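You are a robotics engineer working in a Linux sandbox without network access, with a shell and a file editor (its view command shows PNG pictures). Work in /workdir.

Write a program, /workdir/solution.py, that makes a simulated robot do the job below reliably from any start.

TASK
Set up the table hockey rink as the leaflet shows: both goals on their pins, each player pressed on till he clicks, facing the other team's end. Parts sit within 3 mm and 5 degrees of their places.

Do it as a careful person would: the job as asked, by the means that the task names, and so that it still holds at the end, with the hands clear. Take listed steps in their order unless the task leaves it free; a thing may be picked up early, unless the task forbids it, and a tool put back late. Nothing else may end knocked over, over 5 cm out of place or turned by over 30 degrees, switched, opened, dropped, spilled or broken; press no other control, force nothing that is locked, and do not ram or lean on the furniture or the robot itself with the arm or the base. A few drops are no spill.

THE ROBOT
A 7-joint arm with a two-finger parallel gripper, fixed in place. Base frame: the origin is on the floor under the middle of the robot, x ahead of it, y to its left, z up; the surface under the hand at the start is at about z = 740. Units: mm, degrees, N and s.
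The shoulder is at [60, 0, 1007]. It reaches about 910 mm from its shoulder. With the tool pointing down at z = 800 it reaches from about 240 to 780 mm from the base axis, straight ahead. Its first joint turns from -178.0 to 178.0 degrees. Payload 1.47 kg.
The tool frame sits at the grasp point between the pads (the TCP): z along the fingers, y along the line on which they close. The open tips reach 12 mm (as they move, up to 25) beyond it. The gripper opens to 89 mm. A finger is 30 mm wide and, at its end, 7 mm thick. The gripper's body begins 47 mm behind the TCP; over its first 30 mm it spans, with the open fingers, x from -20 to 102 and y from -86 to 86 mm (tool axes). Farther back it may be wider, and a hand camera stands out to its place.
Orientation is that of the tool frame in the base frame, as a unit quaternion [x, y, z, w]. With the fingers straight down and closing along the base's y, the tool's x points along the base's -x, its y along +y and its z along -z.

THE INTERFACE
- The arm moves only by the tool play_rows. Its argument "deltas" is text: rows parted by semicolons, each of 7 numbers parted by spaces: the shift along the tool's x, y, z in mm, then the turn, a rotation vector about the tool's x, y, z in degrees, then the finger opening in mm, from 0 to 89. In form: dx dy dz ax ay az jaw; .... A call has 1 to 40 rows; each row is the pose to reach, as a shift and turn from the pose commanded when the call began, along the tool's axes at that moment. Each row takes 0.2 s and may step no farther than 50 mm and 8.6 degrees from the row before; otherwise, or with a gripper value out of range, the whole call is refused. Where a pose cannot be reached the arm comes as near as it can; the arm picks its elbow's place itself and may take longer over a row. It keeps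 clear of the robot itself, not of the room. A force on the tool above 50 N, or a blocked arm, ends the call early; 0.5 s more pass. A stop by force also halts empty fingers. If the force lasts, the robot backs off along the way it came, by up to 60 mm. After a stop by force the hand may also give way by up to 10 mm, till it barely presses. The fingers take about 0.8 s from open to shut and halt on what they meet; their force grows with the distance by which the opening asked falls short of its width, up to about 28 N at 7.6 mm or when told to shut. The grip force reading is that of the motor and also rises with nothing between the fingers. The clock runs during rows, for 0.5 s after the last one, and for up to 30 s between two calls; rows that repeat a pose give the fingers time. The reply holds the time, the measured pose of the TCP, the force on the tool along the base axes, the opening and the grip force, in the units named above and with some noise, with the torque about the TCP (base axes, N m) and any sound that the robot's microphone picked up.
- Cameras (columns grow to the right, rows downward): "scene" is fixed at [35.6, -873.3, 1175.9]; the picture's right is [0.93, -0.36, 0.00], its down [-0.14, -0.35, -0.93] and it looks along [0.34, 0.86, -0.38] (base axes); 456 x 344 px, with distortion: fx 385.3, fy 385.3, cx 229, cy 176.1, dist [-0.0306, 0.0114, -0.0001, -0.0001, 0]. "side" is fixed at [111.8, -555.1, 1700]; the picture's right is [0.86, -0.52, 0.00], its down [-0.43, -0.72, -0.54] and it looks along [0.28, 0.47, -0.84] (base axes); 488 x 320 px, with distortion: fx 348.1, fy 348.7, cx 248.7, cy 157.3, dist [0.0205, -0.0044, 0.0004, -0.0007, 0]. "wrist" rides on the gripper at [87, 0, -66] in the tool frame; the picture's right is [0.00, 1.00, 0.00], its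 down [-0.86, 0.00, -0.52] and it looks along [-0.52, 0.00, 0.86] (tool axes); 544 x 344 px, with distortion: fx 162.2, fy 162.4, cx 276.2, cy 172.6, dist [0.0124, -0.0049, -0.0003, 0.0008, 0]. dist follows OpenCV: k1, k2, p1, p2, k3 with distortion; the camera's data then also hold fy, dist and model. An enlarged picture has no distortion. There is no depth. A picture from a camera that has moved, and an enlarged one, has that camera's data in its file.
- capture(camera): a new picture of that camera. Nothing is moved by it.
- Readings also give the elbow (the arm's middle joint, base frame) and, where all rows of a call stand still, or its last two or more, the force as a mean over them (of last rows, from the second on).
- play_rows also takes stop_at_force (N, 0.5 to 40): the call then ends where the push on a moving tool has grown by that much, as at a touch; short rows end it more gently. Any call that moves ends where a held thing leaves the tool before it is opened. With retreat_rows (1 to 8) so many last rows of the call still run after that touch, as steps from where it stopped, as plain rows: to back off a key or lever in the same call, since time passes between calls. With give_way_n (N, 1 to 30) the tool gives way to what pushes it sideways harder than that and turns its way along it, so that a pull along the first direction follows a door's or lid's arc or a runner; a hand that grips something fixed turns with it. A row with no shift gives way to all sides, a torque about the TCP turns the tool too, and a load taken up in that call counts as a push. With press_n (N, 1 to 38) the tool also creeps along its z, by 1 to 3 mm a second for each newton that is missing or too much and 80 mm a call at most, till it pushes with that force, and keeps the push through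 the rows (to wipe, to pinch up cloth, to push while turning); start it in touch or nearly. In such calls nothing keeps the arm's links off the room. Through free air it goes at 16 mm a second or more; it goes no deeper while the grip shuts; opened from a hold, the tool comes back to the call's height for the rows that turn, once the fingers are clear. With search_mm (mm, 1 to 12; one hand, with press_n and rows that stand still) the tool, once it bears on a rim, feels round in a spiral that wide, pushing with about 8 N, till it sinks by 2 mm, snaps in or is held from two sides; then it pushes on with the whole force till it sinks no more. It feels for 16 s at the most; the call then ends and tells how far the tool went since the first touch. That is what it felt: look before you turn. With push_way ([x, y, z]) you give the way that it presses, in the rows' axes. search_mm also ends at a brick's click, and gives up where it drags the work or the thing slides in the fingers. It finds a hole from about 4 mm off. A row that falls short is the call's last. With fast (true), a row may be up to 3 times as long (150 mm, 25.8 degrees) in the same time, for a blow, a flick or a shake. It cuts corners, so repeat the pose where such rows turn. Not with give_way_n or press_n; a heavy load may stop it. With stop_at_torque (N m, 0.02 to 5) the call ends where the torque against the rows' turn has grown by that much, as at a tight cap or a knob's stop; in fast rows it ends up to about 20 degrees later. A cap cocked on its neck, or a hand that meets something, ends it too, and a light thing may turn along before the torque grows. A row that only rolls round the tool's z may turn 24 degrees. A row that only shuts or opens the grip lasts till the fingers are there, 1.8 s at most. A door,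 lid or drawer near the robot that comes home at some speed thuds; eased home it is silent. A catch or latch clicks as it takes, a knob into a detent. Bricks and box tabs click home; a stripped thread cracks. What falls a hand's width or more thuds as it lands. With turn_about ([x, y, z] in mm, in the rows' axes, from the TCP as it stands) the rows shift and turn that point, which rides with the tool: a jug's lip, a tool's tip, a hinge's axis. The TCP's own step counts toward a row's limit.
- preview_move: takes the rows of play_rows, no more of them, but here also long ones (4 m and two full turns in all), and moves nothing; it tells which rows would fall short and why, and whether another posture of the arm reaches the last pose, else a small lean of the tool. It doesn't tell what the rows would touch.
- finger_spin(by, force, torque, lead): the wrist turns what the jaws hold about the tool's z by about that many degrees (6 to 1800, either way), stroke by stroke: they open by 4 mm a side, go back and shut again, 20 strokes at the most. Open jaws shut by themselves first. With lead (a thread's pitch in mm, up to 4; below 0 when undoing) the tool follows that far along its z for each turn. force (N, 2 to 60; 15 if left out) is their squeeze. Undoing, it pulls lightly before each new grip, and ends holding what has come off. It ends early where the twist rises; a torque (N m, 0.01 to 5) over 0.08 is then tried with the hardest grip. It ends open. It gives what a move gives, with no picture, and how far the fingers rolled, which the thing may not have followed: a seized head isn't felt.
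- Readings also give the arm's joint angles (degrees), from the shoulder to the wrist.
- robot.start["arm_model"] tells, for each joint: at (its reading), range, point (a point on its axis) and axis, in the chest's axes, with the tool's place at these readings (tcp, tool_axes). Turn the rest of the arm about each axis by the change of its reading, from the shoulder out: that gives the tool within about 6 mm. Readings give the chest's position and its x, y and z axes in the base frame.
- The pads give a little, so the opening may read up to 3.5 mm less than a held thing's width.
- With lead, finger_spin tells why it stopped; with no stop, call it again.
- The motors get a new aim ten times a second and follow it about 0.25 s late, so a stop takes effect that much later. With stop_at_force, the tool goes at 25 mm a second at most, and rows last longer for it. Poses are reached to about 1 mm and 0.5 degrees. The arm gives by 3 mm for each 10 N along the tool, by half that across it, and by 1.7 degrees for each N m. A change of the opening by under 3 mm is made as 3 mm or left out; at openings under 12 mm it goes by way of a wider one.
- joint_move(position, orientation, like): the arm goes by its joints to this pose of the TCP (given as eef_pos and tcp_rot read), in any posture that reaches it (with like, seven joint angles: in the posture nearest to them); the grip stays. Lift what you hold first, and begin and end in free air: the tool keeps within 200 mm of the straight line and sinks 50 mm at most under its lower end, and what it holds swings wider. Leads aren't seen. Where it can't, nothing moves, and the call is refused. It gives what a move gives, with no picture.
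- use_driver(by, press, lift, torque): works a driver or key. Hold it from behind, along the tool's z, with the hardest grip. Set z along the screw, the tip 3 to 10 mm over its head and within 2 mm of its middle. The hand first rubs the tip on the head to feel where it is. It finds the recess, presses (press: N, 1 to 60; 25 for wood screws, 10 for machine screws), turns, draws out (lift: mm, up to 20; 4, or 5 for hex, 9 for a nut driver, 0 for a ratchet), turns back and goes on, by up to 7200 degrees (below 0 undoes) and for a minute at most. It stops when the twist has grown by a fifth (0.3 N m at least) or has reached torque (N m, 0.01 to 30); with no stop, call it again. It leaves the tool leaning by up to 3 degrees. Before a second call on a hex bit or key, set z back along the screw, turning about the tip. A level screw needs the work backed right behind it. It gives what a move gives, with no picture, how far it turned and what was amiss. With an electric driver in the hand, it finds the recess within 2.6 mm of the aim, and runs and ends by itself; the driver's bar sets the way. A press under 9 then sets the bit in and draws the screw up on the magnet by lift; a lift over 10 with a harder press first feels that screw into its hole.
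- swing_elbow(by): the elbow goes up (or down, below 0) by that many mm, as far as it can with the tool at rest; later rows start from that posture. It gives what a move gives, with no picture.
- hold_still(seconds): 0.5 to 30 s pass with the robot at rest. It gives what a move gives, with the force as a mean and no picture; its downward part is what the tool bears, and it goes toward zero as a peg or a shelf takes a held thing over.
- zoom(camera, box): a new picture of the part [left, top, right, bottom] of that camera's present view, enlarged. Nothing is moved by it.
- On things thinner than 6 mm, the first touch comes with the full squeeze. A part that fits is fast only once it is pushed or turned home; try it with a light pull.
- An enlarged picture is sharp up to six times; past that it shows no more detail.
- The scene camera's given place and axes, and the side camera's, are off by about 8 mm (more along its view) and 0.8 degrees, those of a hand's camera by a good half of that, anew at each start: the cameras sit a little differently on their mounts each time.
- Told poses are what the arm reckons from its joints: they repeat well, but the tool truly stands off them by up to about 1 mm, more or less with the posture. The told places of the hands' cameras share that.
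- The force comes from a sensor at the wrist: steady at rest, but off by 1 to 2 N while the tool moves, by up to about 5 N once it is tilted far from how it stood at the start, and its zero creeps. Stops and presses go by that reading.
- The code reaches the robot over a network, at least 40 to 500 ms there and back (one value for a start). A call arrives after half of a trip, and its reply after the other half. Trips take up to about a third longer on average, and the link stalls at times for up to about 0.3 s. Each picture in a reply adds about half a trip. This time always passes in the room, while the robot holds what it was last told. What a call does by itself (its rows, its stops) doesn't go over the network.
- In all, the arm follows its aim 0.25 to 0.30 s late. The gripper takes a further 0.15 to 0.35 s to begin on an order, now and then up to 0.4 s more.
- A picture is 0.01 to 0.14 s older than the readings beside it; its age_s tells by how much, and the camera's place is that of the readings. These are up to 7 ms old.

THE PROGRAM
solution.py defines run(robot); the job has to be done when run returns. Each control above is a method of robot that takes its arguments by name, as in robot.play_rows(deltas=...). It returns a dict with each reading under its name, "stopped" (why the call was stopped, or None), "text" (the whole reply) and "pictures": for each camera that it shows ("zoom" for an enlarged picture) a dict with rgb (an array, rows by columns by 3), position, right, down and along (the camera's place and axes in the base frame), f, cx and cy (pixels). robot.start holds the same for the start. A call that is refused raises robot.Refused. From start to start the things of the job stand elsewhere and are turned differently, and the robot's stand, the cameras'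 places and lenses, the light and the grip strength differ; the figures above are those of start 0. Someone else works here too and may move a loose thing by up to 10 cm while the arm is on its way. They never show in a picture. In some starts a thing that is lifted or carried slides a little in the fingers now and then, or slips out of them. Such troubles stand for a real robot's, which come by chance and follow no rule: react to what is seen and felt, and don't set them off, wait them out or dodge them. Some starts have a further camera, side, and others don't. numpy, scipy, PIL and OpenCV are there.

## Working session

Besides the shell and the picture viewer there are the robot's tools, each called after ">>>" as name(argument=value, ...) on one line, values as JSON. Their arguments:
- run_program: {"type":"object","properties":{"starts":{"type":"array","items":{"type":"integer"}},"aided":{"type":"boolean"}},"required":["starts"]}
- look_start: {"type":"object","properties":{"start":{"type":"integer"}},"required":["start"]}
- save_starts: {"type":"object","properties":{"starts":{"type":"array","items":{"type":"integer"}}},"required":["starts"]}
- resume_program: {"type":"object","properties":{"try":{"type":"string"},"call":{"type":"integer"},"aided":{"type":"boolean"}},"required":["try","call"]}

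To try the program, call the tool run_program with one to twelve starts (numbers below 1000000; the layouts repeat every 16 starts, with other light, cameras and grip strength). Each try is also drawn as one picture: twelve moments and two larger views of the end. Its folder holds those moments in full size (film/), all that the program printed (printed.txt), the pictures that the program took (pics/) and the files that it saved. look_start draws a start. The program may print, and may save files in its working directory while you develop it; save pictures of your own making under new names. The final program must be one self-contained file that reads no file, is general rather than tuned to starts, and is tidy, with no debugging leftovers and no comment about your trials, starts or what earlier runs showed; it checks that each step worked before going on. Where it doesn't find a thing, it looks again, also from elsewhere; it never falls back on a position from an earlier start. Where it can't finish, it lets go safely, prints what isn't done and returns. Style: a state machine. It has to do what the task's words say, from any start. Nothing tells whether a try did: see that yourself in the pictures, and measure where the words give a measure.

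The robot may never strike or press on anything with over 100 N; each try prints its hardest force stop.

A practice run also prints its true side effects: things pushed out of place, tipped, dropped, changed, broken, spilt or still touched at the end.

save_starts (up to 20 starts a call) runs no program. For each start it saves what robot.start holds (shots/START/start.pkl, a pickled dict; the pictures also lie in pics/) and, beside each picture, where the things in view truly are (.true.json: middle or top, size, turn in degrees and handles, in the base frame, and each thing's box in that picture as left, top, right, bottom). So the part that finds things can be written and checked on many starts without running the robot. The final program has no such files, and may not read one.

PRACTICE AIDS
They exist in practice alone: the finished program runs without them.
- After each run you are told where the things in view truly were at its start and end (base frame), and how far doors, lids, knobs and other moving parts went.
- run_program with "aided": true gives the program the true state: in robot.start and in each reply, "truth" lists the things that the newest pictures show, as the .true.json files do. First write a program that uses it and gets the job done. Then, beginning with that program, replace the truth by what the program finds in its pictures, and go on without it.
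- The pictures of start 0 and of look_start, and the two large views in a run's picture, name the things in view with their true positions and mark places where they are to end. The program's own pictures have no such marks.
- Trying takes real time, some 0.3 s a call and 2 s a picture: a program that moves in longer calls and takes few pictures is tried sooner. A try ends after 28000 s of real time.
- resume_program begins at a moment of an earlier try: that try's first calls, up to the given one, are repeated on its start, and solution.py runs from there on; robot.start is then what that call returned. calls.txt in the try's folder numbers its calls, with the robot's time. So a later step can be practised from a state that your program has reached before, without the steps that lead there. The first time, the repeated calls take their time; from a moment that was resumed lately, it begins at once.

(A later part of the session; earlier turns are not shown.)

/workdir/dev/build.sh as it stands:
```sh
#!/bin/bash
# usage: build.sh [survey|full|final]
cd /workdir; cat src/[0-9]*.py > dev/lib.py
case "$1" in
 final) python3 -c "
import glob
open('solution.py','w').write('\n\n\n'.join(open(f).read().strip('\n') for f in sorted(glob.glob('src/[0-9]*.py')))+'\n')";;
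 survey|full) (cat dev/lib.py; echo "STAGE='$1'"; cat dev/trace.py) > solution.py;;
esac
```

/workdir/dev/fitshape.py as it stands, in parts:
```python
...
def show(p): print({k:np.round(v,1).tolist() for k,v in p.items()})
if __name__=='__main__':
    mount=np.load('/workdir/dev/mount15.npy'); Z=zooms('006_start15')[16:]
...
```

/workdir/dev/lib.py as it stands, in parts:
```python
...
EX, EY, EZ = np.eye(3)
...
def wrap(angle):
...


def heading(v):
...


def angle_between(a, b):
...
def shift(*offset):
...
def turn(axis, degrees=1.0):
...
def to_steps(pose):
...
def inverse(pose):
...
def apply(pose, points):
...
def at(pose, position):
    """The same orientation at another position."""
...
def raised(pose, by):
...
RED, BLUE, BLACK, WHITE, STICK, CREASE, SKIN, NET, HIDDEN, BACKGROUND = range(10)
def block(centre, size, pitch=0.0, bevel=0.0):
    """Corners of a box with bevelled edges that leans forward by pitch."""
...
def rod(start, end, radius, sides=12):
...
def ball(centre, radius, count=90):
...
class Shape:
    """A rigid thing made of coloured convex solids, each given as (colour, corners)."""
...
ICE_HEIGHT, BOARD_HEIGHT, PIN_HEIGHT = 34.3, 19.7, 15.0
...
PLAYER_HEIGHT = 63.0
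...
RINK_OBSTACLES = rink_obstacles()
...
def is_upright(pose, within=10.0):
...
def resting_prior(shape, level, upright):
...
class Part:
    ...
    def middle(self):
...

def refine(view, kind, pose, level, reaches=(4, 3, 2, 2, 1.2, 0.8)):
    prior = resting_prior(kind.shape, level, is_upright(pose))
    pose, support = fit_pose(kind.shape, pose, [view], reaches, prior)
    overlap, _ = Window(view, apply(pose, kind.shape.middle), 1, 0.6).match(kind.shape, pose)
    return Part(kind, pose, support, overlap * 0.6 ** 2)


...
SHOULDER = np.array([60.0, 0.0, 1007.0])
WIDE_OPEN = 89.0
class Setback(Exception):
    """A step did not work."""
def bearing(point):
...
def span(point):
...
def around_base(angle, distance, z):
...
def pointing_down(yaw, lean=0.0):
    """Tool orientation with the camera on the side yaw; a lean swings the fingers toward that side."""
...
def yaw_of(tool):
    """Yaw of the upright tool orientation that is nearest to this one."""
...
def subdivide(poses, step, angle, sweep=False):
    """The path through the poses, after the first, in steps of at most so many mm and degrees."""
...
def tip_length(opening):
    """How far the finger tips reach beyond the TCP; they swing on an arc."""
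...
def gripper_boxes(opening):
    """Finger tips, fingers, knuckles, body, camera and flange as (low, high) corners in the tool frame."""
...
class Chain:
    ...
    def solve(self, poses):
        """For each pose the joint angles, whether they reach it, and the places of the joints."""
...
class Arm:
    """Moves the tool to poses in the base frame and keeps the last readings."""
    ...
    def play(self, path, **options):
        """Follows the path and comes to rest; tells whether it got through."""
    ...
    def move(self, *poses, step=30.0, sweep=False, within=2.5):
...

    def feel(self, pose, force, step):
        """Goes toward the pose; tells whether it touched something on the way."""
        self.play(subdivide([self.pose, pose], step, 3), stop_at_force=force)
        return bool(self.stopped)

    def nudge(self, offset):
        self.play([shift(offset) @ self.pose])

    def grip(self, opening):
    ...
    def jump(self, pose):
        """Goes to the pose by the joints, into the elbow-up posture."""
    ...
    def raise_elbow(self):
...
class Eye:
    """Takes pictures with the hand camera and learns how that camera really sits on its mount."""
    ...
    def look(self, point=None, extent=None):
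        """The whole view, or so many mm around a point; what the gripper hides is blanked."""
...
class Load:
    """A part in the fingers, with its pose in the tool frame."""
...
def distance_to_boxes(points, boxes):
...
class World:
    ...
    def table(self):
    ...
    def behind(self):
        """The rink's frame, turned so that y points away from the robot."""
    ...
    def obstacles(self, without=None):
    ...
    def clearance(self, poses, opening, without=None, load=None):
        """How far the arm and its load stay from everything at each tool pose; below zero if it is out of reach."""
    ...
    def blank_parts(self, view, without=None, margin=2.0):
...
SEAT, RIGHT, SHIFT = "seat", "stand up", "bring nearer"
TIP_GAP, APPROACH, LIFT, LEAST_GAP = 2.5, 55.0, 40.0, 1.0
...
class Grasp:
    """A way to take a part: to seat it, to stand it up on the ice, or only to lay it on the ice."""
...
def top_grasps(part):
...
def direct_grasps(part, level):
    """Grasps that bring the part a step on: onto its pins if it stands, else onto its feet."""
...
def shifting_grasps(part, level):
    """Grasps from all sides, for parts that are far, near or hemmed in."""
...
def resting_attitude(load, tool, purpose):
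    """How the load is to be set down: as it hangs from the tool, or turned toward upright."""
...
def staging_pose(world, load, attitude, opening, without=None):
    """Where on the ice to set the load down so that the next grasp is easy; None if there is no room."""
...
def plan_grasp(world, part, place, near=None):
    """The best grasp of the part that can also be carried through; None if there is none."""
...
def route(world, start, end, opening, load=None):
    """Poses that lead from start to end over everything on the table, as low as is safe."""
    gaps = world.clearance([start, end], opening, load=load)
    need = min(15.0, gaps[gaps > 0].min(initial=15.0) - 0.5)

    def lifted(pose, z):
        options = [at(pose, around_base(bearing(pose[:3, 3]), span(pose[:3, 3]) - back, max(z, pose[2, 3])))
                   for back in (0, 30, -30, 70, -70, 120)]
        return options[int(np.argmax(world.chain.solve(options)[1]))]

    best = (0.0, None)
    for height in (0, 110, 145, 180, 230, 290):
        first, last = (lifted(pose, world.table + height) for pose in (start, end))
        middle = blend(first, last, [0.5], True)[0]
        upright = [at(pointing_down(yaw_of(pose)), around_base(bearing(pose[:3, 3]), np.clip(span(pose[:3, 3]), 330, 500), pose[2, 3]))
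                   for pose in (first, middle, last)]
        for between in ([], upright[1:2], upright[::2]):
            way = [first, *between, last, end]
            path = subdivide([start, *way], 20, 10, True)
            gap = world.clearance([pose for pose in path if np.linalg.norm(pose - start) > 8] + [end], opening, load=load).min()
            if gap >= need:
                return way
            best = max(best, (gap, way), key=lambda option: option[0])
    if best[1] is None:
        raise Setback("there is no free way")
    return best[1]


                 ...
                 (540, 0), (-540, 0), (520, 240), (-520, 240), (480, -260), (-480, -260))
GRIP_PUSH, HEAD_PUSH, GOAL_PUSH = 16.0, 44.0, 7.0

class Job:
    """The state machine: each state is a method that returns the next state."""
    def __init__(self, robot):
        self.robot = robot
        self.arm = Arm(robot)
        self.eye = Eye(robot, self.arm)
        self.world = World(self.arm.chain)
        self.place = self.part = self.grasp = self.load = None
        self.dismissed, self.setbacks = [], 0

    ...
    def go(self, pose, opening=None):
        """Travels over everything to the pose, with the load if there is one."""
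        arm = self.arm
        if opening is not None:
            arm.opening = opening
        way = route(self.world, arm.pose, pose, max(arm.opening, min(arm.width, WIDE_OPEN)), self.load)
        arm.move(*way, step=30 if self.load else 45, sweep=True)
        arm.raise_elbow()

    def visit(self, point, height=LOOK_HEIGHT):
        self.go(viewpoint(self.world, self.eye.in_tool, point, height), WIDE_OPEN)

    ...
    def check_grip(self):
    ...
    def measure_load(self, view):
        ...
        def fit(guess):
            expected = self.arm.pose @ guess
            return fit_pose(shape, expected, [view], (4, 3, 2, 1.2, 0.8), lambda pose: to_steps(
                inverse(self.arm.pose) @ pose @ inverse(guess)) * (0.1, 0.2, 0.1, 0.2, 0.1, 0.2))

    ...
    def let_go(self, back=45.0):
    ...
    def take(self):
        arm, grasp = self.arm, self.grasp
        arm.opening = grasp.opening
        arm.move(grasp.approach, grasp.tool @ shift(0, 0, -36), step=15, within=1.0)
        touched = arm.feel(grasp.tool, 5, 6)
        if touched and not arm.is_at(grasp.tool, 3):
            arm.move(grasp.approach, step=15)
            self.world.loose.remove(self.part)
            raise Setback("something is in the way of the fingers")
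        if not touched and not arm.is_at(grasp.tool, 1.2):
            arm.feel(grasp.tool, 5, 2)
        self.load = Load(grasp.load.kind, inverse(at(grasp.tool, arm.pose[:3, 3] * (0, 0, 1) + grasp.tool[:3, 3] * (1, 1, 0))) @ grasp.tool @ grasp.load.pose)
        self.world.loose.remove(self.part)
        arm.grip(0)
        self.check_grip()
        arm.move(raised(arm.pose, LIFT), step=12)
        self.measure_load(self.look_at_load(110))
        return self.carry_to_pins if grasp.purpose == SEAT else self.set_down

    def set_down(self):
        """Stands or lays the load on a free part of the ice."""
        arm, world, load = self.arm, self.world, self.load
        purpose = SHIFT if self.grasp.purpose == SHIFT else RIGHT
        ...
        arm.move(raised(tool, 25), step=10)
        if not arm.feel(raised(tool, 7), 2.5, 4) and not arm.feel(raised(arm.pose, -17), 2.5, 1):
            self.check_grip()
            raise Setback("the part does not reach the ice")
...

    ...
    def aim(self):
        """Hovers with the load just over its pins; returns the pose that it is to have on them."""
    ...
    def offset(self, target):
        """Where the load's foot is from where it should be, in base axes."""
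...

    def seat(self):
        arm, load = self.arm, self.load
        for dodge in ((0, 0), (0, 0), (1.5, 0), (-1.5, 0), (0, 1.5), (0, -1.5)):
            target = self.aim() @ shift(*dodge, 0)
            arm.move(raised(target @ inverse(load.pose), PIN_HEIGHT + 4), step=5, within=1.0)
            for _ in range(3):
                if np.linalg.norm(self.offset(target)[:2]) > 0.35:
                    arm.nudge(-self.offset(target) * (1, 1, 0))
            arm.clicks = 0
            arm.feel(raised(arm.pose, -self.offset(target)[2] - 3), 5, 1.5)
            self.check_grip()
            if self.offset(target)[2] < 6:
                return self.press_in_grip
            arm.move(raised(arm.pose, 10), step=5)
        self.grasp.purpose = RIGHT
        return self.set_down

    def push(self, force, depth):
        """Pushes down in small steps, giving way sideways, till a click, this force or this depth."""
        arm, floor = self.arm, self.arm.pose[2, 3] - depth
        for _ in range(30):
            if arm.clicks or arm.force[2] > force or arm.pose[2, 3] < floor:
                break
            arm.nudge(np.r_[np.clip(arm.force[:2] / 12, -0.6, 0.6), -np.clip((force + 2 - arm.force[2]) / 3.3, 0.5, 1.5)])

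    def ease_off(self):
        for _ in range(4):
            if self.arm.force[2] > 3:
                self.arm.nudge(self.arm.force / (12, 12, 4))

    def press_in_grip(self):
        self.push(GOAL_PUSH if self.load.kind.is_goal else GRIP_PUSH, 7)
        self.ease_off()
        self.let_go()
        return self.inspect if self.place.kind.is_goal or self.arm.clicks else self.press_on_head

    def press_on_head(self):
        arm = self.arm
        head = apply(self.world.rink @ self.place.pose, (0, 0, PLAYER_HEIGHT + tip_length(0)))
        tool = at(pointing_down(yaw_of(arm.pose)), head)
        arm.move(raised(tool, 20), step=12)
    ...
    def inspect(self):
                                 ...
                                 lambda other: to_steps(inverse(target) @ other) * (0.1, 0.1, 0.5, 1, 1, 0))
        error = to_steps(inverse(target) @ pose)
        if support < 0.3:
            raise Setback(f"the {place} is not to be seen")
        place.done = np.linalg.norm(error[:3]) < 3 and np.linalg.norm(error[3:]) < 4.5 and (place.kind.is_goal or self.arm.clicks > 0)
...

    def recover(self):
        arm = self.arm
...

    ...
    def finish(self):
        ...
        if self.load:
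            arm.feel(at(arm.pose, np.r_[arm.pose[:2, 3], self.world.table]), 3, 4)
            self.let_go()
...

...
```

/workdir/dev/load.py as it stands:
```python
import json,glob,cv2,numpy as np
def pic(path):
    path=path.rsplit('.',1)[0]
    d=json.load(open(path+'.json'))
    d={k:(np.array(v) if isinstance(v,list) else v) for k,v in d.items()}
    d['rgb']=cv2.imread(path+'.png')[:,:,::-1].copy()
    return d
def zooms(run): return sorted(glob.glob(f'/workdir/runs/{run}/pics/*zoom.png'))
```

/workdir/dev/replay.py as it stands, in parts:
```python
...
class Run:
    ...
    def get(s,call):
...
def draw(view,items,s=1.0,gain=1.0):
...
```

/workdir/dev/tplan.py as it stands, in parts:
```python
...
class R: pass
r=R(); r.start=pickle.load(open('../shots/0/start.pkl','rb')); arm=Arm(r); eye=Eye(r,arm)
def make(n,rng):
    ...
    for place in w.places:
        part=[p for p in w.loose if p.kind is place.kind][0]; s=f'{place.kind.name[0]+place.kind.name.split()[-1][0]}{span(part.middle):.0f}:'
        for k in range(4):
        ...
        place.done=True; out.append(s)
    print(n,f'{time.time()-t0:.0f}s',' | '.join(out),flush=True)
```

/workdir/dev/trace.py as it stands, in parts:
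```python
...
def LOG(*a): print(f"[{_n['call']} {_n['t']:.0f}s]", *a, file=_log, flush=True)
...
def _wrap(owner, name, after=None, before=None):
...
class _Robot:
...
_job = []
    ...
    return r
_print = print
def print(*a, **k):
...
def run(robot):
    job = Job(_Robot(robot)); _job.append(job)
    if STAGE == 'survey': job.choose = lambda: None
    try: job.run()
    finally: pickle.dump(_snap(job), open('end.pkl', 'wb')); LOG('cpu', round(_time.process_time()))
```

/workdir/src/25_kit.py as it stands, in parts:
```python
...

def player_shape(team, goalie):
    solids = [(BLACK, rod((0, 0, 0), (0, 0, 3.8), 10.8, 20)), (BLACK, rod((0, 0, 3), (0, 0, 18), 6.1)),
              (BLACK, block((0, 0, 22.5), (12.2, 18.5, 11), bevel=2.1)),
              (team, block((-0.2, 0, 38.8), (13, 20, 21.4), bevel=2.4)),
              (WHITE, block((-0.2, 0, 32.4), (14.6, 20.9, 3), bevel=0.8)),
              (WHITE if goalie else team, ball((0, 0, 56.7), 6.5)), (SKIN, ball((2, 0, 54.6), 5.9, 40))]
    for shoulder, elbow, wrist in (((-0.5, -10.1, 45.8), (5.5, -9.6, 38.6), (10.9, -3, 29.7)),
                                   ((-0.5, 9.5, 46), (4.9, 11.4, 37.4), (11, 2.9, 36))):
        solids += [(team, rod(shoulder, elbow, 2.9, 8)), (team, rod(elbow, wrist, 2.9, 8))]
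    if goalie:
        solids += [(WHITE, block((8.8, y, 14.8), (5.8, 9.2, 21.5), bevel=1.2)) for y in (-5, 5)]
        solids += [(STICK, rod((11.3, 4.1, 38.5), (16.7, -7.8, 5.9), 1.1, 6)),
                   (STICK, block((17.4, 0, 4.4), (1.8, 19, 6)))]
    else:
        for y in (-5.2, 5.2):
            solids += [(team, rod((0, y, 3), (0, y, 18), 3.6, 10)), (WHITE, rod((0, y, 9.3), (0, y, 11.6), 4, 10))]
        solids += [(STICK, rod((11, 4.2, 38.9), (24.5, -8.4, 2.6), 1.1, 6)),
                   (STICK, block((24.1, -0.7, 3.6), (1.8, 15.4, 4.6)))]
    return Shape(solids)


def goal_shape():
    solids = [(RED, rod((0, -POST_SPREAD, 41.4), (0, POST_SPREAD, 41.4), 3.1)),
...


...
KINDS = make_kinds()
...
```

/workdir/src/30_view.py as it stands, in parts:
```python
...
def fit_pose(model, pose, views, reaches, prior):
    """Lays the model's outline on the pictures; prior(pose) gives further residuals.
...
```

View /workdir/v/a.png

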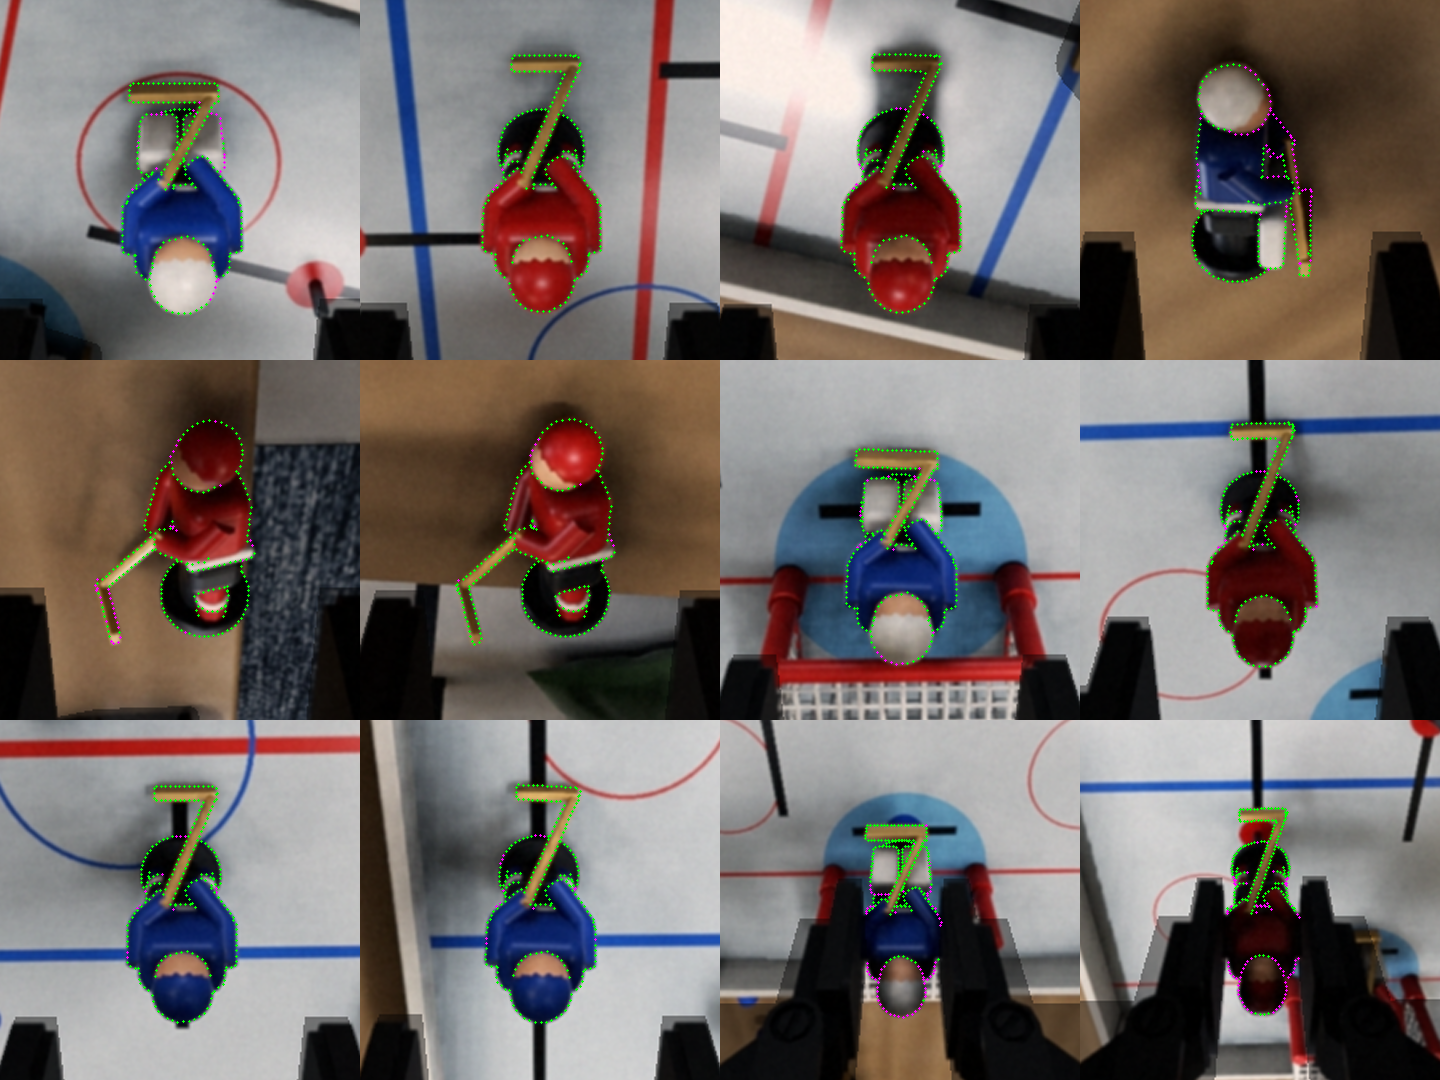

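```bash
cd /workdir && python3 - <<'EOF'
p='src/25_kit.py'; s=open(p).read()
a=s.index('def player_shape'); b=s.index('def goal_shape')
s=s[:a]+'''def player_shape(team, goalie):
    solids = [(BLACK, rod((0, 0, 0), (0, 0, 3.7), 10.8, 20)), (BLACK, rod((0, 0, 3), (0, 0, 18), 6.1)),
              (BLACK, block((0, 0, 22.6), (12.2, 17.4, 11.1), bevel=1.7)),
              (team, block((-0.2, 0, 38.7), (12.9, 19.2, 21.2), bevel=2.2)),
              (WHITE, block((-0.2, 0, 32.3), (14.7, 20.8, 3), bevel=0.8)),
              (WHITE if goalie else team, ball((0.1, 0, 56.6), 6.5)), (SKIN, ball((1.9, 0, 54.7), 6.1, 40))]
    for shoulder, elbow, wrist in (((0, -9.5, 45.9), (5.6, -9.6, 38.6), (11, -3, 29.7)),
                                   ((0, 9.6, 45.8), (5.5, 9.7, 37.9), (11.1, 3.3, 35.7))):
        solids += [(team, rod(shoulder, elbow, 2.9, 8)), (team, rod(elbow, wrist, 2.9, 8))]
    if goalie:
        solids += [(WHITE, block((8.9, y, 14.8), (5.9, 8.9, 21.4), bevel=1.2)) for y in (-5.1, 5.1)]
        solids += [(STICK, rod((11.1, 4, 38.5), (16.6, -7.6, 5.9), 1.3, 6)),
                   (STICK, block((16.9, 1.4, 4.5), (2.2, 20.8, 6.3)))]
    else:
        for y in (-5.4, 5.4):
            solids += [(team, rod((0, y, 3), (0, y, 18), 3.6, 10)), (WHITE, rod((0, y, 9.4), (0, y, 11.5), 4, 10))]
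        solids += [(STICK, rod((11, 4, 38.6), (24.5, -8.2, 2.7), 1.3, 6)),
                   (STICK, block((24, -0.9, 3.5), (2.2, 15.8, 4.5)))]
    return Shape(solids)


'''+s[b:]
open(p,'w').write(s)
EOF
dev/build.sh; cd dev; cat > t2.py <<'EOF'
from replay import *
r=Run('010'); ims=[]
print('in-hand')
for c in (153,156,158,223,226,228,301,304,306,347,350,352,411,414,416,476,480,482,555,559,561,630,634,636):
    v,w,l=r.get(c); k=KINDS[l['load'][0]]; g=l['load'][1]; tool=l['tool']
    nom=[Grasp.load for Grasp in top_grasps(Part(k,np.eye(4)))]; nom=min(nom,key=lambda L:np.abs(L.pose-g)[:3,:3].sum()).pose
    P,s=fit_pose(k.shape,tool@g,[v],(4,3,2,1.2,0.8),lambda pose:to_steps(inverse(tool)@pose@inverse(g))*(0.1,0.2,0.1,0.2,0.1,0.2))
    print(c,to_steps(inverse(nom)@inverse(tool)@P),round(s,2),round(nom[0,0]))
print('goal inspect')
for c in (64,88,114):
    v,w,l=r.get(c); pl=w.places[l['place']]; T=w.rink@pl.pose
    for sch in ((4,2.5,1.5,0.8),(2,1.5,1,0.8)):
        P,s=fit_pose(pl.kind.shape,T,[v],sch,lambda o:to_steps(inverse(T)@o)*(0.1,0.1,0.5,1,1,0)); print(c,to_steps(inverse(T)@P),round(s,2))
EOF
python3 t2.py
```

```text
in-hand
153 [-0.4  0.4 -1.   0.9  0.4  1.3] 0.65 -1
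156 [-0.7  0.6 -0.5  0.9  0.1  1.3] 0.58 -1
158 [ 0.   0.3 -1.3  0.8  0.3  1.7] 0.49 -1
223 [-0.4 -0.1 -0.3 -0.  -0.2  0.3] 0.63 1
226 [ 0.4  0.2  0.  -0.1 -0.   0.3] 0.68 1
228 [ 0.4  0.6 -0.1 -0.  -0.1  0.2] 0.66 1
301 [-0.6  0.6  0.5  0.6  0.3  0.2] 0.73 1
304 [-0.6  0.1  0.2  0.5  0.3  0.3] 0.65 1
306 [-0.8  0.4 -0.3  0.5  0.3  0.4] 0.65 1
347 [-0.2  0.1  0.3 -0.1 -0.1  0.1] 0.7 -1
350 [-0.9 -0.3  1.1 -0.2 -0.8  0.3] 0.71 -1
352 [-0.3 -0.8  0.7 -0.2 -0.7  0. ] 0.73 -1
411 [0.2 0.3 0.2 0.6 0.8 0.5] 0.7 1
414 [-0.7  0.2 -0.3  0.5  0.8  0.4] 0.66 1
416 [-0.5  0.4 -0.6  0.5  0.6  0.8] 0.66 1
476 [ 0.2  0.1 -0.5  0.3  0.2  0.3] 0.68 1
480 [0.5 0.3 0.3 0.2 0.5 0.3] 0.77 1
482 [ 0.4  0.5 -0.4  0.4  0.2  0.4] 0.8 1
555 [-0.2  0.5 -0.1  1.   0.5  0.4] 0.69 1
559 [-0.   1.   0.3  0.9  0.7  0.4] 0.76 1
561 [-0.2  1.   0.1  0.9  0.5  0.5] 0.8 1
630 [-0.4  0.1  0.2  0.6  0.5  0.2] 0.66 1
634 [-0.8  0.7  0.4  0.3  0.7  0.3] 0.77 1
636 [-0.8  0.5  0.1  0.4  0.6  0.2] 0.8 1
goal inspect
64 [-0.2 -1.1 -0.5  0.  -0.1  0.2] 0.82
64 [-0.2 -1.1 -0.5  0.  -0.1  0.3] 0.82
88 [-1.1  0.4  3.1 -0.3  1.9  1.8] 0.32
88 [-0.5 -0.4 -0.9  0.1 -0.4 -0. ] 0.72
114 [-0.1 -0.  -0.6 -0.  -0.1 -0.1] 0.76
114 [-0.1 -0.1 -0.6 -0.1 -0.1 -0.1] 0.76
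```

```bash
cd /workdir && grep -n "0.08, 0.26" src/30_view.py && grep -n "20.8, 6.3" src/25_kit.py && cd dev && python3 layouts.py && python3 - <<'EOF'
import json,glob,collections
c=collections.Counter()
for f in glob.glob('/workdir/shots/*/pics/*.true.json'):
    for t in json.load(open(f))['things']: c[t['name']]+=1
print(c)
EOF
```

```text
74:    maps[STICK] = ((ramp((g - b) / light, 0.25, 0.6) + ramp((g - b) / (g + 25), 0.08, 0.26)) / 2
62:                   (STICK, block((16.9, 1.4, 4.5), (2.2, 20.8, 6.3)))]
Counter({'red hockey skater': 234, 'blue hockey skater': 234, 'hockey goal': 156, 'table hockey rink': 78, 'red hockey goalie': 78, 'blue hockey goalie': 78, 'leaflet': 18})
```

View /workdir/v/a.png

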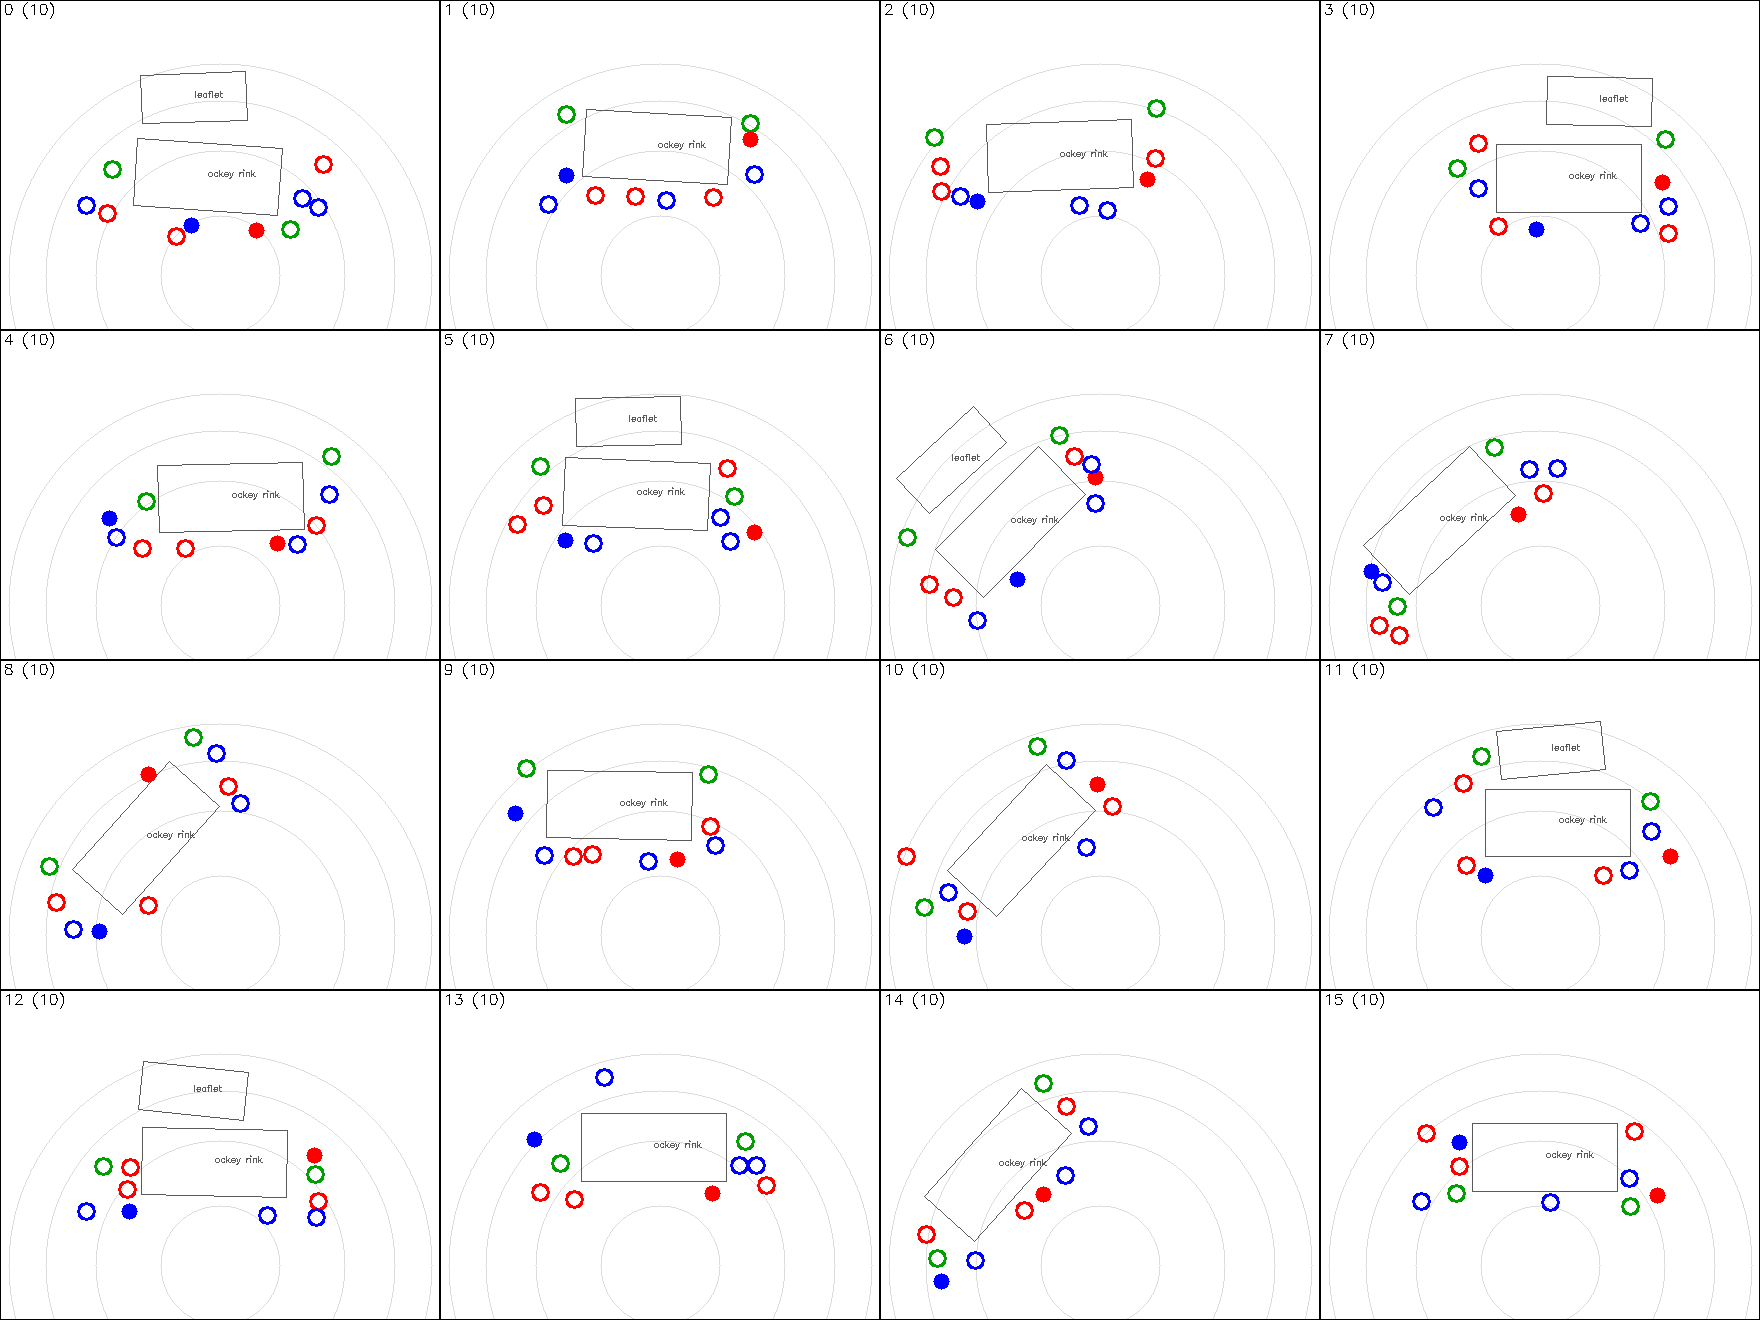

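```bash
cd /workdir && python3 - <<'EOF'
def sub(p, old, new):
    s=open(p).read(); assert s.count(old)==1,(p,old[:60],s.count(old)); open(p,'w').write(s.replace(old,new))
def between(p,a,b,new):
    s=open(p).read(); i=s.index(a); j=s.index(b,i); open(p,'w').write(s[:i]+new+s[j:])

# robust tracking
sub('src/35_search.py','''def refine(view, kind, pose, level, reaches=(4, 3, 2, 2, 1.2, 0.8)):
    prior = resting_prior(kind.shape, level, is_upright(pose))
    pose, support = fit_pose(kind.shape, pose, [view], reaches, prior)
''','''def track(shape, pose, view, prior):
    """Fits a shape that is expected near the pose, with a short and a long reach; the better fit counts."""
    fits = [fit_pose(shape, pose, [view], reaches, prior) for reaches in ((2, 1.5, 1, 0.8), (4, 3, 2, 2, 1.2, 0.8))]
    return max(fits, key=lambda fit: fit[1])


def refine(view, kind, pose, level):
    pose, support = track(kind.shape, pose, view, resting_prior(kind.shape, level, is_upright(pose)))
''')
J='src/70_job.py'
sub(J,'GRIP_PUSH, HEAD_PUSH, GOAL_PUSH = 16.0, 44.0, 7.0','GRIP_PUSH, HEAD_PUSH, GOAL_PUSH, MOST_PRESSES = 19.0, 45.0, 7.0, 3')
sub(J,'self.dismissed, self.setbacks = [], 0','self.dismissed, self.setbacks, self.presses = [], 0, 0')
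sub(J,'''            expected = self.arm.pose @ guess
            return fit_pose(shape, expected, [view], (4, 3, 2, 1.2, 0.8), lambda pose: to_steps(
''','''            return track(shape, self.arm.pose @ guess, view, lambda pose: to_steps(
''')
between(J,'''        self.load = Load(grasp.load.kind, inverse(at(''','''        self.world.loose.remove(self.part)
        arm.grip(0)''','''        short = arm.pose[2, 3] - grasp.tool[2, 3]
        self.load = Load(grasp.load.kind, inverse(raised(grasp.tool, short)) @ grasp.tool @ grasp.load.pose)
''')
between(J,'''        way = route(self.world, arm.pose, pose, max''','''    def visit(''','''        opening = max(arm.opening, min(arm.width, WIDE_OPEN))
        way = route(self.world, arm.pose, pose, opening, self.load)
        if way is None:
            self.retire()
            way = route(self.world, arm.pose, pose, opening, self.load)
        if way is None:
            raise Setback("there is no free way")
        arm.move(*way, step=30 if self.load else 45, sweep=True)
        arm.raise_elbow()

    def retire(self):
        """Rises out of a tight spot and takes an easy posture high over the table."""
        arm, height = self.arm, self.world.table + 300
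        arm.play(subdivide([arm.pose, raised(arm.pose, np.clip(height - arm.pose[2, 3], 0, 140))], 20, 7))
        angle = np.clip(bearing(arm.pose[:3, 3]), -120, 120)
        arm.jump(at(pointing_down(angle), around_base(angle, 420, height)))

''')
between(J,'''    def seat(self):''','''    def recover(self):''','''    def seat(self):
        arm, load = self.arm, self.load
        for dodge in ((0, 0), (0, 0), (1.5, 0), (-1.5, 0), (0, 1.5), (0, -1.5)):
            target = self.aim() @ shift(*dodge, 0)
            arm.move(raised(target @ inverse(load.pose), PIN_HEIGHT + 5), step=5, within=1.0)
            arm.clicks = self.presses = 0
            home = shift(-self.offset(target)) @ arm.pose
            arm.feel(raised(home, PIN_HEIGHT + 3), raised(home, -3), force=5, step=1.5)
            self.check_grip()
            if self.offset(target)[2] < 6:
                return self.press_in_grip
            arm.move(raised(arm.pose, 10), step=5)
        self.grasp.purpose = RIGHT
        return self.set_down

    def push(self, force, depth):
        """Pushes down in steps till a click, this force or this depth, and takes the push back.

        A sideways load jams the pin and the arm yields outward as it pushes, so each step also steers."""
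        arm = self.arm
        start, total, at_full = arm.pose[:3, 3], np.zeros(3), 0
        inward = -turn(EZ, bearing(start))[:2, 0]
        for _ in range(24):
            if arm.clicks or at_full > 2 or arm.pose[2, 3] < start[2] - depth:
                break
            down = np.clip((force - arm.force[2]) / 1.6, 0, 2.5)
            aside = arm.force[:2] / 8 - (arm.pose[:2, 3] - start[:2])
            step = np.r_[0.28 * down * inward + np.clip(0.7 * aside, -1.2, 1.2), -down]
            arm.nudge(step)
            total, at_full = total + step, at_full + (down < 1)
        if total[2] < 0:
            arm.nudge(-total * np.clip(1 + (start[2] - arm.pose[2, 3] - 1) / total[2], 0, 1))

    def press_in_grip(self):
        self.push(GOAL_PUSH if self.load.kind.is_goal else GRIP_PUSH, 7)
        self.let_go()
        return self.inspect

    def press_on_head(self):
        """Presses with the tips of the shut fingers, for a player that needs more than the grip holds."""
        arm = self.arm
        self.presses += 1
        head = apply(self.world.rink @ self.place.pose, (0, 0, PLAYER_HEIGHT + tip_length(0)))
        tool = at(pointing_down(yaw_of(arm.pose)), head)
        arm.opening = 0
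        arm.move(raised(tool, 20), step=12)
        arm.grip(0)
        arm.move(raised(tool, 8), step=5, within=1.2)
        if arm.feel(raised(tool, -5), force=3, step=1):
            self.push(HEAD_PUSH, 7)
        arm.move(raised(arm.pose, 20), step=5)
        arm.grip(42)
        return self.inspect

    def inspect(self):
        """A player can no longer be turned once he has clicked, so the measure is stricter before."""
        world, place, fast = self.world, self.place, self.arm.clicks > 0
        target = world.rink @ place.pose
        view = world.blank_parts(self.eye.look(apply(target, place.kind.shape.middle), 130), margin=0.5)
        pose, support = track(place.kind.shape, target, view,
                              lambda other: to_steps(inverse(target) @ other) * (0.1, 0.1, 0.5, 1, 1, 0))
        if support < 0.3:
            raise Setback(f"the {place} is not to be seen")
        away, turned = np.linalg.norm(to_steps(inverse(target) @ pose).reshape(2, 3), axis=1)
        if fast or place.kind.is_goal:
            place.done = away < 3 and turned < 5
        elif away < 4 and abs(wrap(yaw_of_part(pose) - yaw_of_part(target))) < 2 + place.tries / 6 and self.presses < MOST_PRESSES:
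            return self.press_on_head
        if place.done:
            print(f"{place}: set")
        else:
            world.loose.append(Part(place.kind, pose))
        return self.choose

''')
sub(J,'abs(wrap(yaw_of_part(pose) - yaw_of_part(target)))','abs(error[5])')
sub(J,'''        away, turned = np.linalg.norm(to_steps(inverse(target) @ pose).reshape(2, 3), axis=1)
''','''        error = to_steps(inverse(target) @ pose)
        away, turned = np.linalg.norm(error.reshape(2, 3), axis=1)
''')
sub(J,'arm.feel(grasp.tool, 5, 6)','arm.feel(grasp.tool, force=5, step=6)')
sub(J,'arm.feel(grasp.tool, 5, 2)','arm.feel(grasp.tool, force=5, step=2)')
sub(J,'''        if not arm.feel(raised(tool, 7), 2.5, 4) and not arm.feel(raised(arm.pose, -17), 2.5, 1):
''','''        if not (arm.feel(raised(tool, 7), force=2.5, step=4) or arm.feel(raised(arm.pose, -17), force=2.5, step=1)):
''')
sub(J,'self.world.table]), 3, 4)','self.world.table]), force=3, step=4)')
A='src/40_arm.py'
sub(A,'''    def feel(self, pose, force, step):
        """Goes toward the pose; tells whether it touched something on the way."""
        self.play(subdivide([self.pose, pose], step, 3), stop_at_force=force)''','''    def feel(self, *poses, force, step):
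        """Goes through the poses; tells whether it touched something on the way."""
        self.play(subdivide([self.pose, *poses], step, 3), stop_at_force=force)''')
sub(A,'''        self.play([shift(offset) @ self.pose])''','''        self.play(subdivide([self.pose, shift(offset) @ self.pose], 6, 7.5))''')
P='src/60_plan.py'
sub(P,'''    """Poses that lead from start to end over everything on the table, as low as is safe."""''','''    """Poses that lead from start to end over everything on the table, as low as is safe; None if there are none."""''')
sub(P,'''            gap = world.clearance([pose for pose in path if np.linalg.norm(pose - start) > 8] + [end], opening, load=load).min()
            if gap >= need:
                return way
            best = max(best, (gap, way), key=lambda option: option[0])
    if best[1] is None:
        raise Setback("there is no free way")
    return best[1]''','''            leaving = 8 if gaps[0] > 0 else 45
            path = [pose for pose in path if np.linalg.norm(pose[:2, 3] - start[:2, 3]) > 8
                    or abs(pose[2, 3] - start[2, 3]) > leaving]
            gap = world.clearance(path + [end], opening, load=load).min()
            if gap >= need:
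                return way
            best = max(best, (gap, way), key=lambda option: option[0])
    return best[1]''')
T='dev/trace.py'
sub(T,'''_print = print''','''_track = track
def track(shape, pose, view, prior):
    r = _track(shape, pose, view, prior)
    if __import__('sys')._getframe(1).f_code.co_name == 'inspect': LOG('fit inspect', to_steps(inverse(pose) @ r[0]), round(r[1], 2))
    return r
_wrap(Job, 'retire', before=lambda j: LOG('RETIRE'))
_print = print''')
sub(T,'''    job = Job(_Robot(robot)); _job.append(job)
''','''    job = Job(_Robot(robot)); _job.append(job)
    pickle.dump(dict(robot.start, pictures={'wrist': robot.start['pictures']['wrist']}), open('start.pkl', 'wb'))
''')
EOF
dev/build.sh; cat > dev/tplan2.py <<'EOF'
import sys,time,pickle,glob
from lib import *
np.set_printoptions(precision=0,suppress=True)
class R: pass
r=R(); r.start=pickle.load(open('../shots/0/start.pkl','rb')); arm=Arm(r); eye=Eye(r,arm)
def make(s):
    w=World(arm.chain); w.rink=s['rink']; w.leaflet=s['leaflet']; w.loose=[Part(KINDS[k],P) for k,P in s['loose']]; return w
def need(x):
    if x is None: raise Setback()
def simulate(w):
    pose=at(pointing_down(0),(400,0,1000)); out=[]
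    for place in w.places:
        c=[p for p in w.loose if p.kind is place.kind]
        if not c: out.append('MISSING'); continue
        part=next((p for p in c if plan_grasp(w,p,place)),c[0]); s=f'{place.kind.name[0]+place.kind.name.split()[-1][0]}{span(part.middle):.0f}:'
        for k in range(4):
          try:
            g=plan_grasp(w,part,place)
            if g is None: s+='NOPLAN'; w.loose.remove(part); break
            s+=f'{g.purpose[:2]}{g.cost:.0f}/{w.clearance(g.way,g.opening,part).min():.0f} '
            need(route(w,pose,g.approach,g.opening)); w.loose.remove(part)
            if g.purpose==SEAT:
                pose=raised(w.rink@place.pose@inverse(g.load.pose),70); need(route(w,raised(g.tool,LIFT),pose,30,g.load)); break
            P=staging_pose(w,g.load,resting_attitude(g.load,g.tool,g.purpose),g.opening); pose=raised(P@inverse(g.load.pose),35)
            need(route(w,raised(g.tool,LIFT),pose,30,g.load)); pose=P@inverse(g.load.pose)@shift(0,0,-45)
            part=Part(part.kind,P); w.loose.append(part)
          except Setback as e:
            s+='NOWAY'
            if part in w.loose: w.loose.remove(part)
            break
        place.done=True; out.append(s.replace(' se0/8','').replace(' se1/8',''))
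    return out
if __name__=='__main__':
  for n in sys.argv[1:]:
    t0=time.time(); print(n,'|'.join(simulate(make(pickle.load(open(f'../runs/{n}/end.pkl','rb'))))),f'{time.time()-t0:.0f}s',flush=True)
EOF
cd dev; export OMP_NUM_THREADS=1 OPENBLAS_NUM_THREADS=1; python3 tplan2.py 009_start{0,1,2,3} > /tmp/a.txt & python3 tplan2.py 009_start{6,8,9} > /tmp/b.txt; wait; cat /tmp/a.txt /tmp/b.txt
```

```text
009_start0 gg605:se0/40 |gg337:se0/47 |rg229:st1/4 se0/28 |bg231:st2/13 se0/25 |rs516:st0/19 se0/31 |rs235:st1/5 se0/31 |rs606:st0/19 se0/40 |bs605:st0/19 se0/32 |bs478:st0/13 se0/19 |bs451:st0/10 se0/10  22s
009_start1 gg743:br9/33 se0/27 |gg706:se0/33 |rg653:st1/7 se0/28 |bg546:st0/19 se0/33 |rs408:st0/19 se0/31 |rs332:st2/20 se0/26 |rs376:st0/19 se0/40 |bs529:st0/19 se0/33 |bs303:st1/6 se0/18 |bs550:st0/19 se0/20  22s
009_start2 gg861:br13/25 se0/26 |gg703:se0/47 |rg427:st0/19 se0/28 |bg572:st0/19 se0/27 |rs771:st0/15 se0/19 |rs717:br9/20 st0/11 se0/32 |rs516:st0/6 se0/23 |bs638:st0/19 se0/32 |bs260:st1/4 se0/26 |bs292:st0/18 se0/9  25s
009_start3 gg540:se0/47 |gg739:br9/32 se0/32 |rg615:st1/10 se0/29 |bg182:st2/12 se0/18 |rs582:st0/19 se0/19 |rs258:st0/6 se0/20 |rs542:st0/19 se0/18 |bs424:st1/4 se0/27 |bs581:st0/19 se0/28 |bs451:st0/19 se0/19  26s
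009_start6 gg816:br10/30 se0/25 |gg697:se0/42 |rg511:br12/4 st0/19 se0/17 |bg346:st2/6 se0/26 |rs586:st0/19 se0/19 |rs687:st0/19 se0/32 |rs603:st0/14 se0/39 |bs492:st0/19 se0/32 |bs406:st0/19 se0/23 |bs563:st0/19 se0/21  25s
009_start8 gg736:br9/33 se0/21 |gg799:br10/9 se0/18 |rg704:NOPLAN|bg483:st0/19 se0/19 |rs668:st0/19 se0/20 |rs595:st0/19 se0/31 |rs308:st0/19 se0/34 |bs585:st0/19 se0/26 |bs726:st0/19 se0/27 |bs534:st0/19 se0/19  24s
009_start9 gg853:br11/3 se0/15 |gg671:se0/44 |rg309:st1/4 se0/22 |bg754:st0/16 se0/34 |rs467:st0/9 se0/22 |rs422:st1/6 se0/25 |rs477:st0/19 se0/22 |bs561:st0/18 se0/26 |bs297:st1/10 se0/22 |bs418:st1/20 se0/22  21s
```

```bash
cd /workdir/dev && cat > t3.py <<'EOF'
from tplan2 import *
from replay import Run, draw
np.set_printoptions(precision=2,suppress=True)
s=pickle.load(open('../runs/009_start8/end.pkl','rb')); w=make(s)
p=[q for q in w.loose if q.kind.name=='red goalie'][0]
B=inverse(w.behind); print((B@p.pose).round(2), apply(B,p.middle), 'shoulder',apply(B,SHOULDER),'leaflet',to_steps(B@w.leaflet))
w.loose=[q for q in w.loose if not q.kind.is_goal]
for pl in w.places[:2]: pl.done=True
for fam in (direct_grasps,shifting_grasps):
    G=fam(p,w.table); reach=[w.chain.solve(g.way)[1].all() for g in G]
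    print(len(G),sum(reach))
    for g,ok in zip(G,reach):
        if ok:
            c=w.clearance(g.way,g.opening,p)
            if c.min()>-3 and c[1:].min()>0: print(round(wrap(yaw_of(g.tool)-heading(w.behind[:3,0]))),(B@g.tool)[:3,2],g.opening,c)
r=Run('009_start8')
for c,(l,f) in r.by.items():
    if 'zoom' in f and np.linalg.norm(l['tool'][:2,3]-p.middle[:2])<260: print(c,f)
EOF
python3 t3.py | head -60
```

```text
[[  0.76   0.02   0.65 172.08]
 [  0.65   0.07  -0.76 185.74]
 [ -0.06   1.     0.04 -24.31]
 [  0.     0.     0.     1.  ]] [195.36 164.21 -23.3 ] shoulder [ -88.99 -479.74  232.48] leaflet [ 68.  238.  -34.3  63.    0.   -0. ]
9 9
144 78
12 /workdir/runs/009_start8/pics/015_zoom.png
15 /workdir/runs/009_start8/pics/019_zoom.png
18 /workdir/runs/009_start8/pics/023_zoom.png
37 /workdir/runs/009_start8/pics/047_zoom.png
38 /workdir/runs/009_start8/pics/048_zoom.png
39 /workdir/runs/009_start8/pics/049_zoom.png
```

```bash
cd /workdir/dev && cat >> t3.py <<'EOF'
ims=[]
for c in (38,39):
    v,_,l=r.get(c); ims.append(draw(v,[(p.kind.shape,p.pose)] if c==39 else [],1.3))
mont=__import__('mont').mont; mont(ims,'/workdir/v/a.png',2)
cloud=w.obstacles(p); n=len(RINK_OBSTACLES)
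for g in direct_grasps(p,w.table)+shifting_grasps(p,w.table):
    if not w.chain.solve(g.way)[1].all(): continue
    out=[]
    for name,cl in (('rink',cloud[:n]),('leaf',cloud[n:n+500])):
        near=apply(inverse(g.tool),cl); out.append([int(distance_to_boxes(near,b[None])) for b in gripper_boxes(g.opening)])
    if min(out[0])>0 or g.purpose==RIGHT: print(g.purpose[:3],round(wrap(yaw_of(g.tool)-heading(w.behind[:3,0]))),round(angle_between(g.tool[:3,2],-EZ)),g.opening,out)
EOF
python3 t3.py | tail -n +14 | head -50
```

```text
sta -63 20 40.0 [[0, 0, 0, 14, 31, 0, 100], [58, 65, 77, 89, 98, 100, 100]]
sta -35 20 44.0 [[0, 0, 0, 14, 31, 6, 100], [50, 53, 58, 64, 80, 100, 100]]
sta -49 28 36.0 [[0, 0, 0, 9, 23, 0, 97], [54, 62, 72, 83, 96, 100, 100]]
sta -63 28 36.0 [[0, 0, 0, 9, 23, 0, 97], [58, 67, 82, 96, 100, 100, 100]]
sta -35 28 40.0 [[0, 0, 0, 9, 23, 1, 100], [53, 57, 63, 71, 88, 100, 100]]
sta -49 10 36.0 [[0, 0, 0, 18, 39, 9, 100], [54, 57, 63, 69, 75, 100, 100]]
sta -63 10 40.0 [[0, 0, 0, 18, 39, 3, 100], [59, 62, 71, 80, 84, 100, 100]]
sta -35 10 44.0 [[0, 0, 0, 18, 39, 12, 100], [49, 51, 54, 57, 70, 100, 100]]
```

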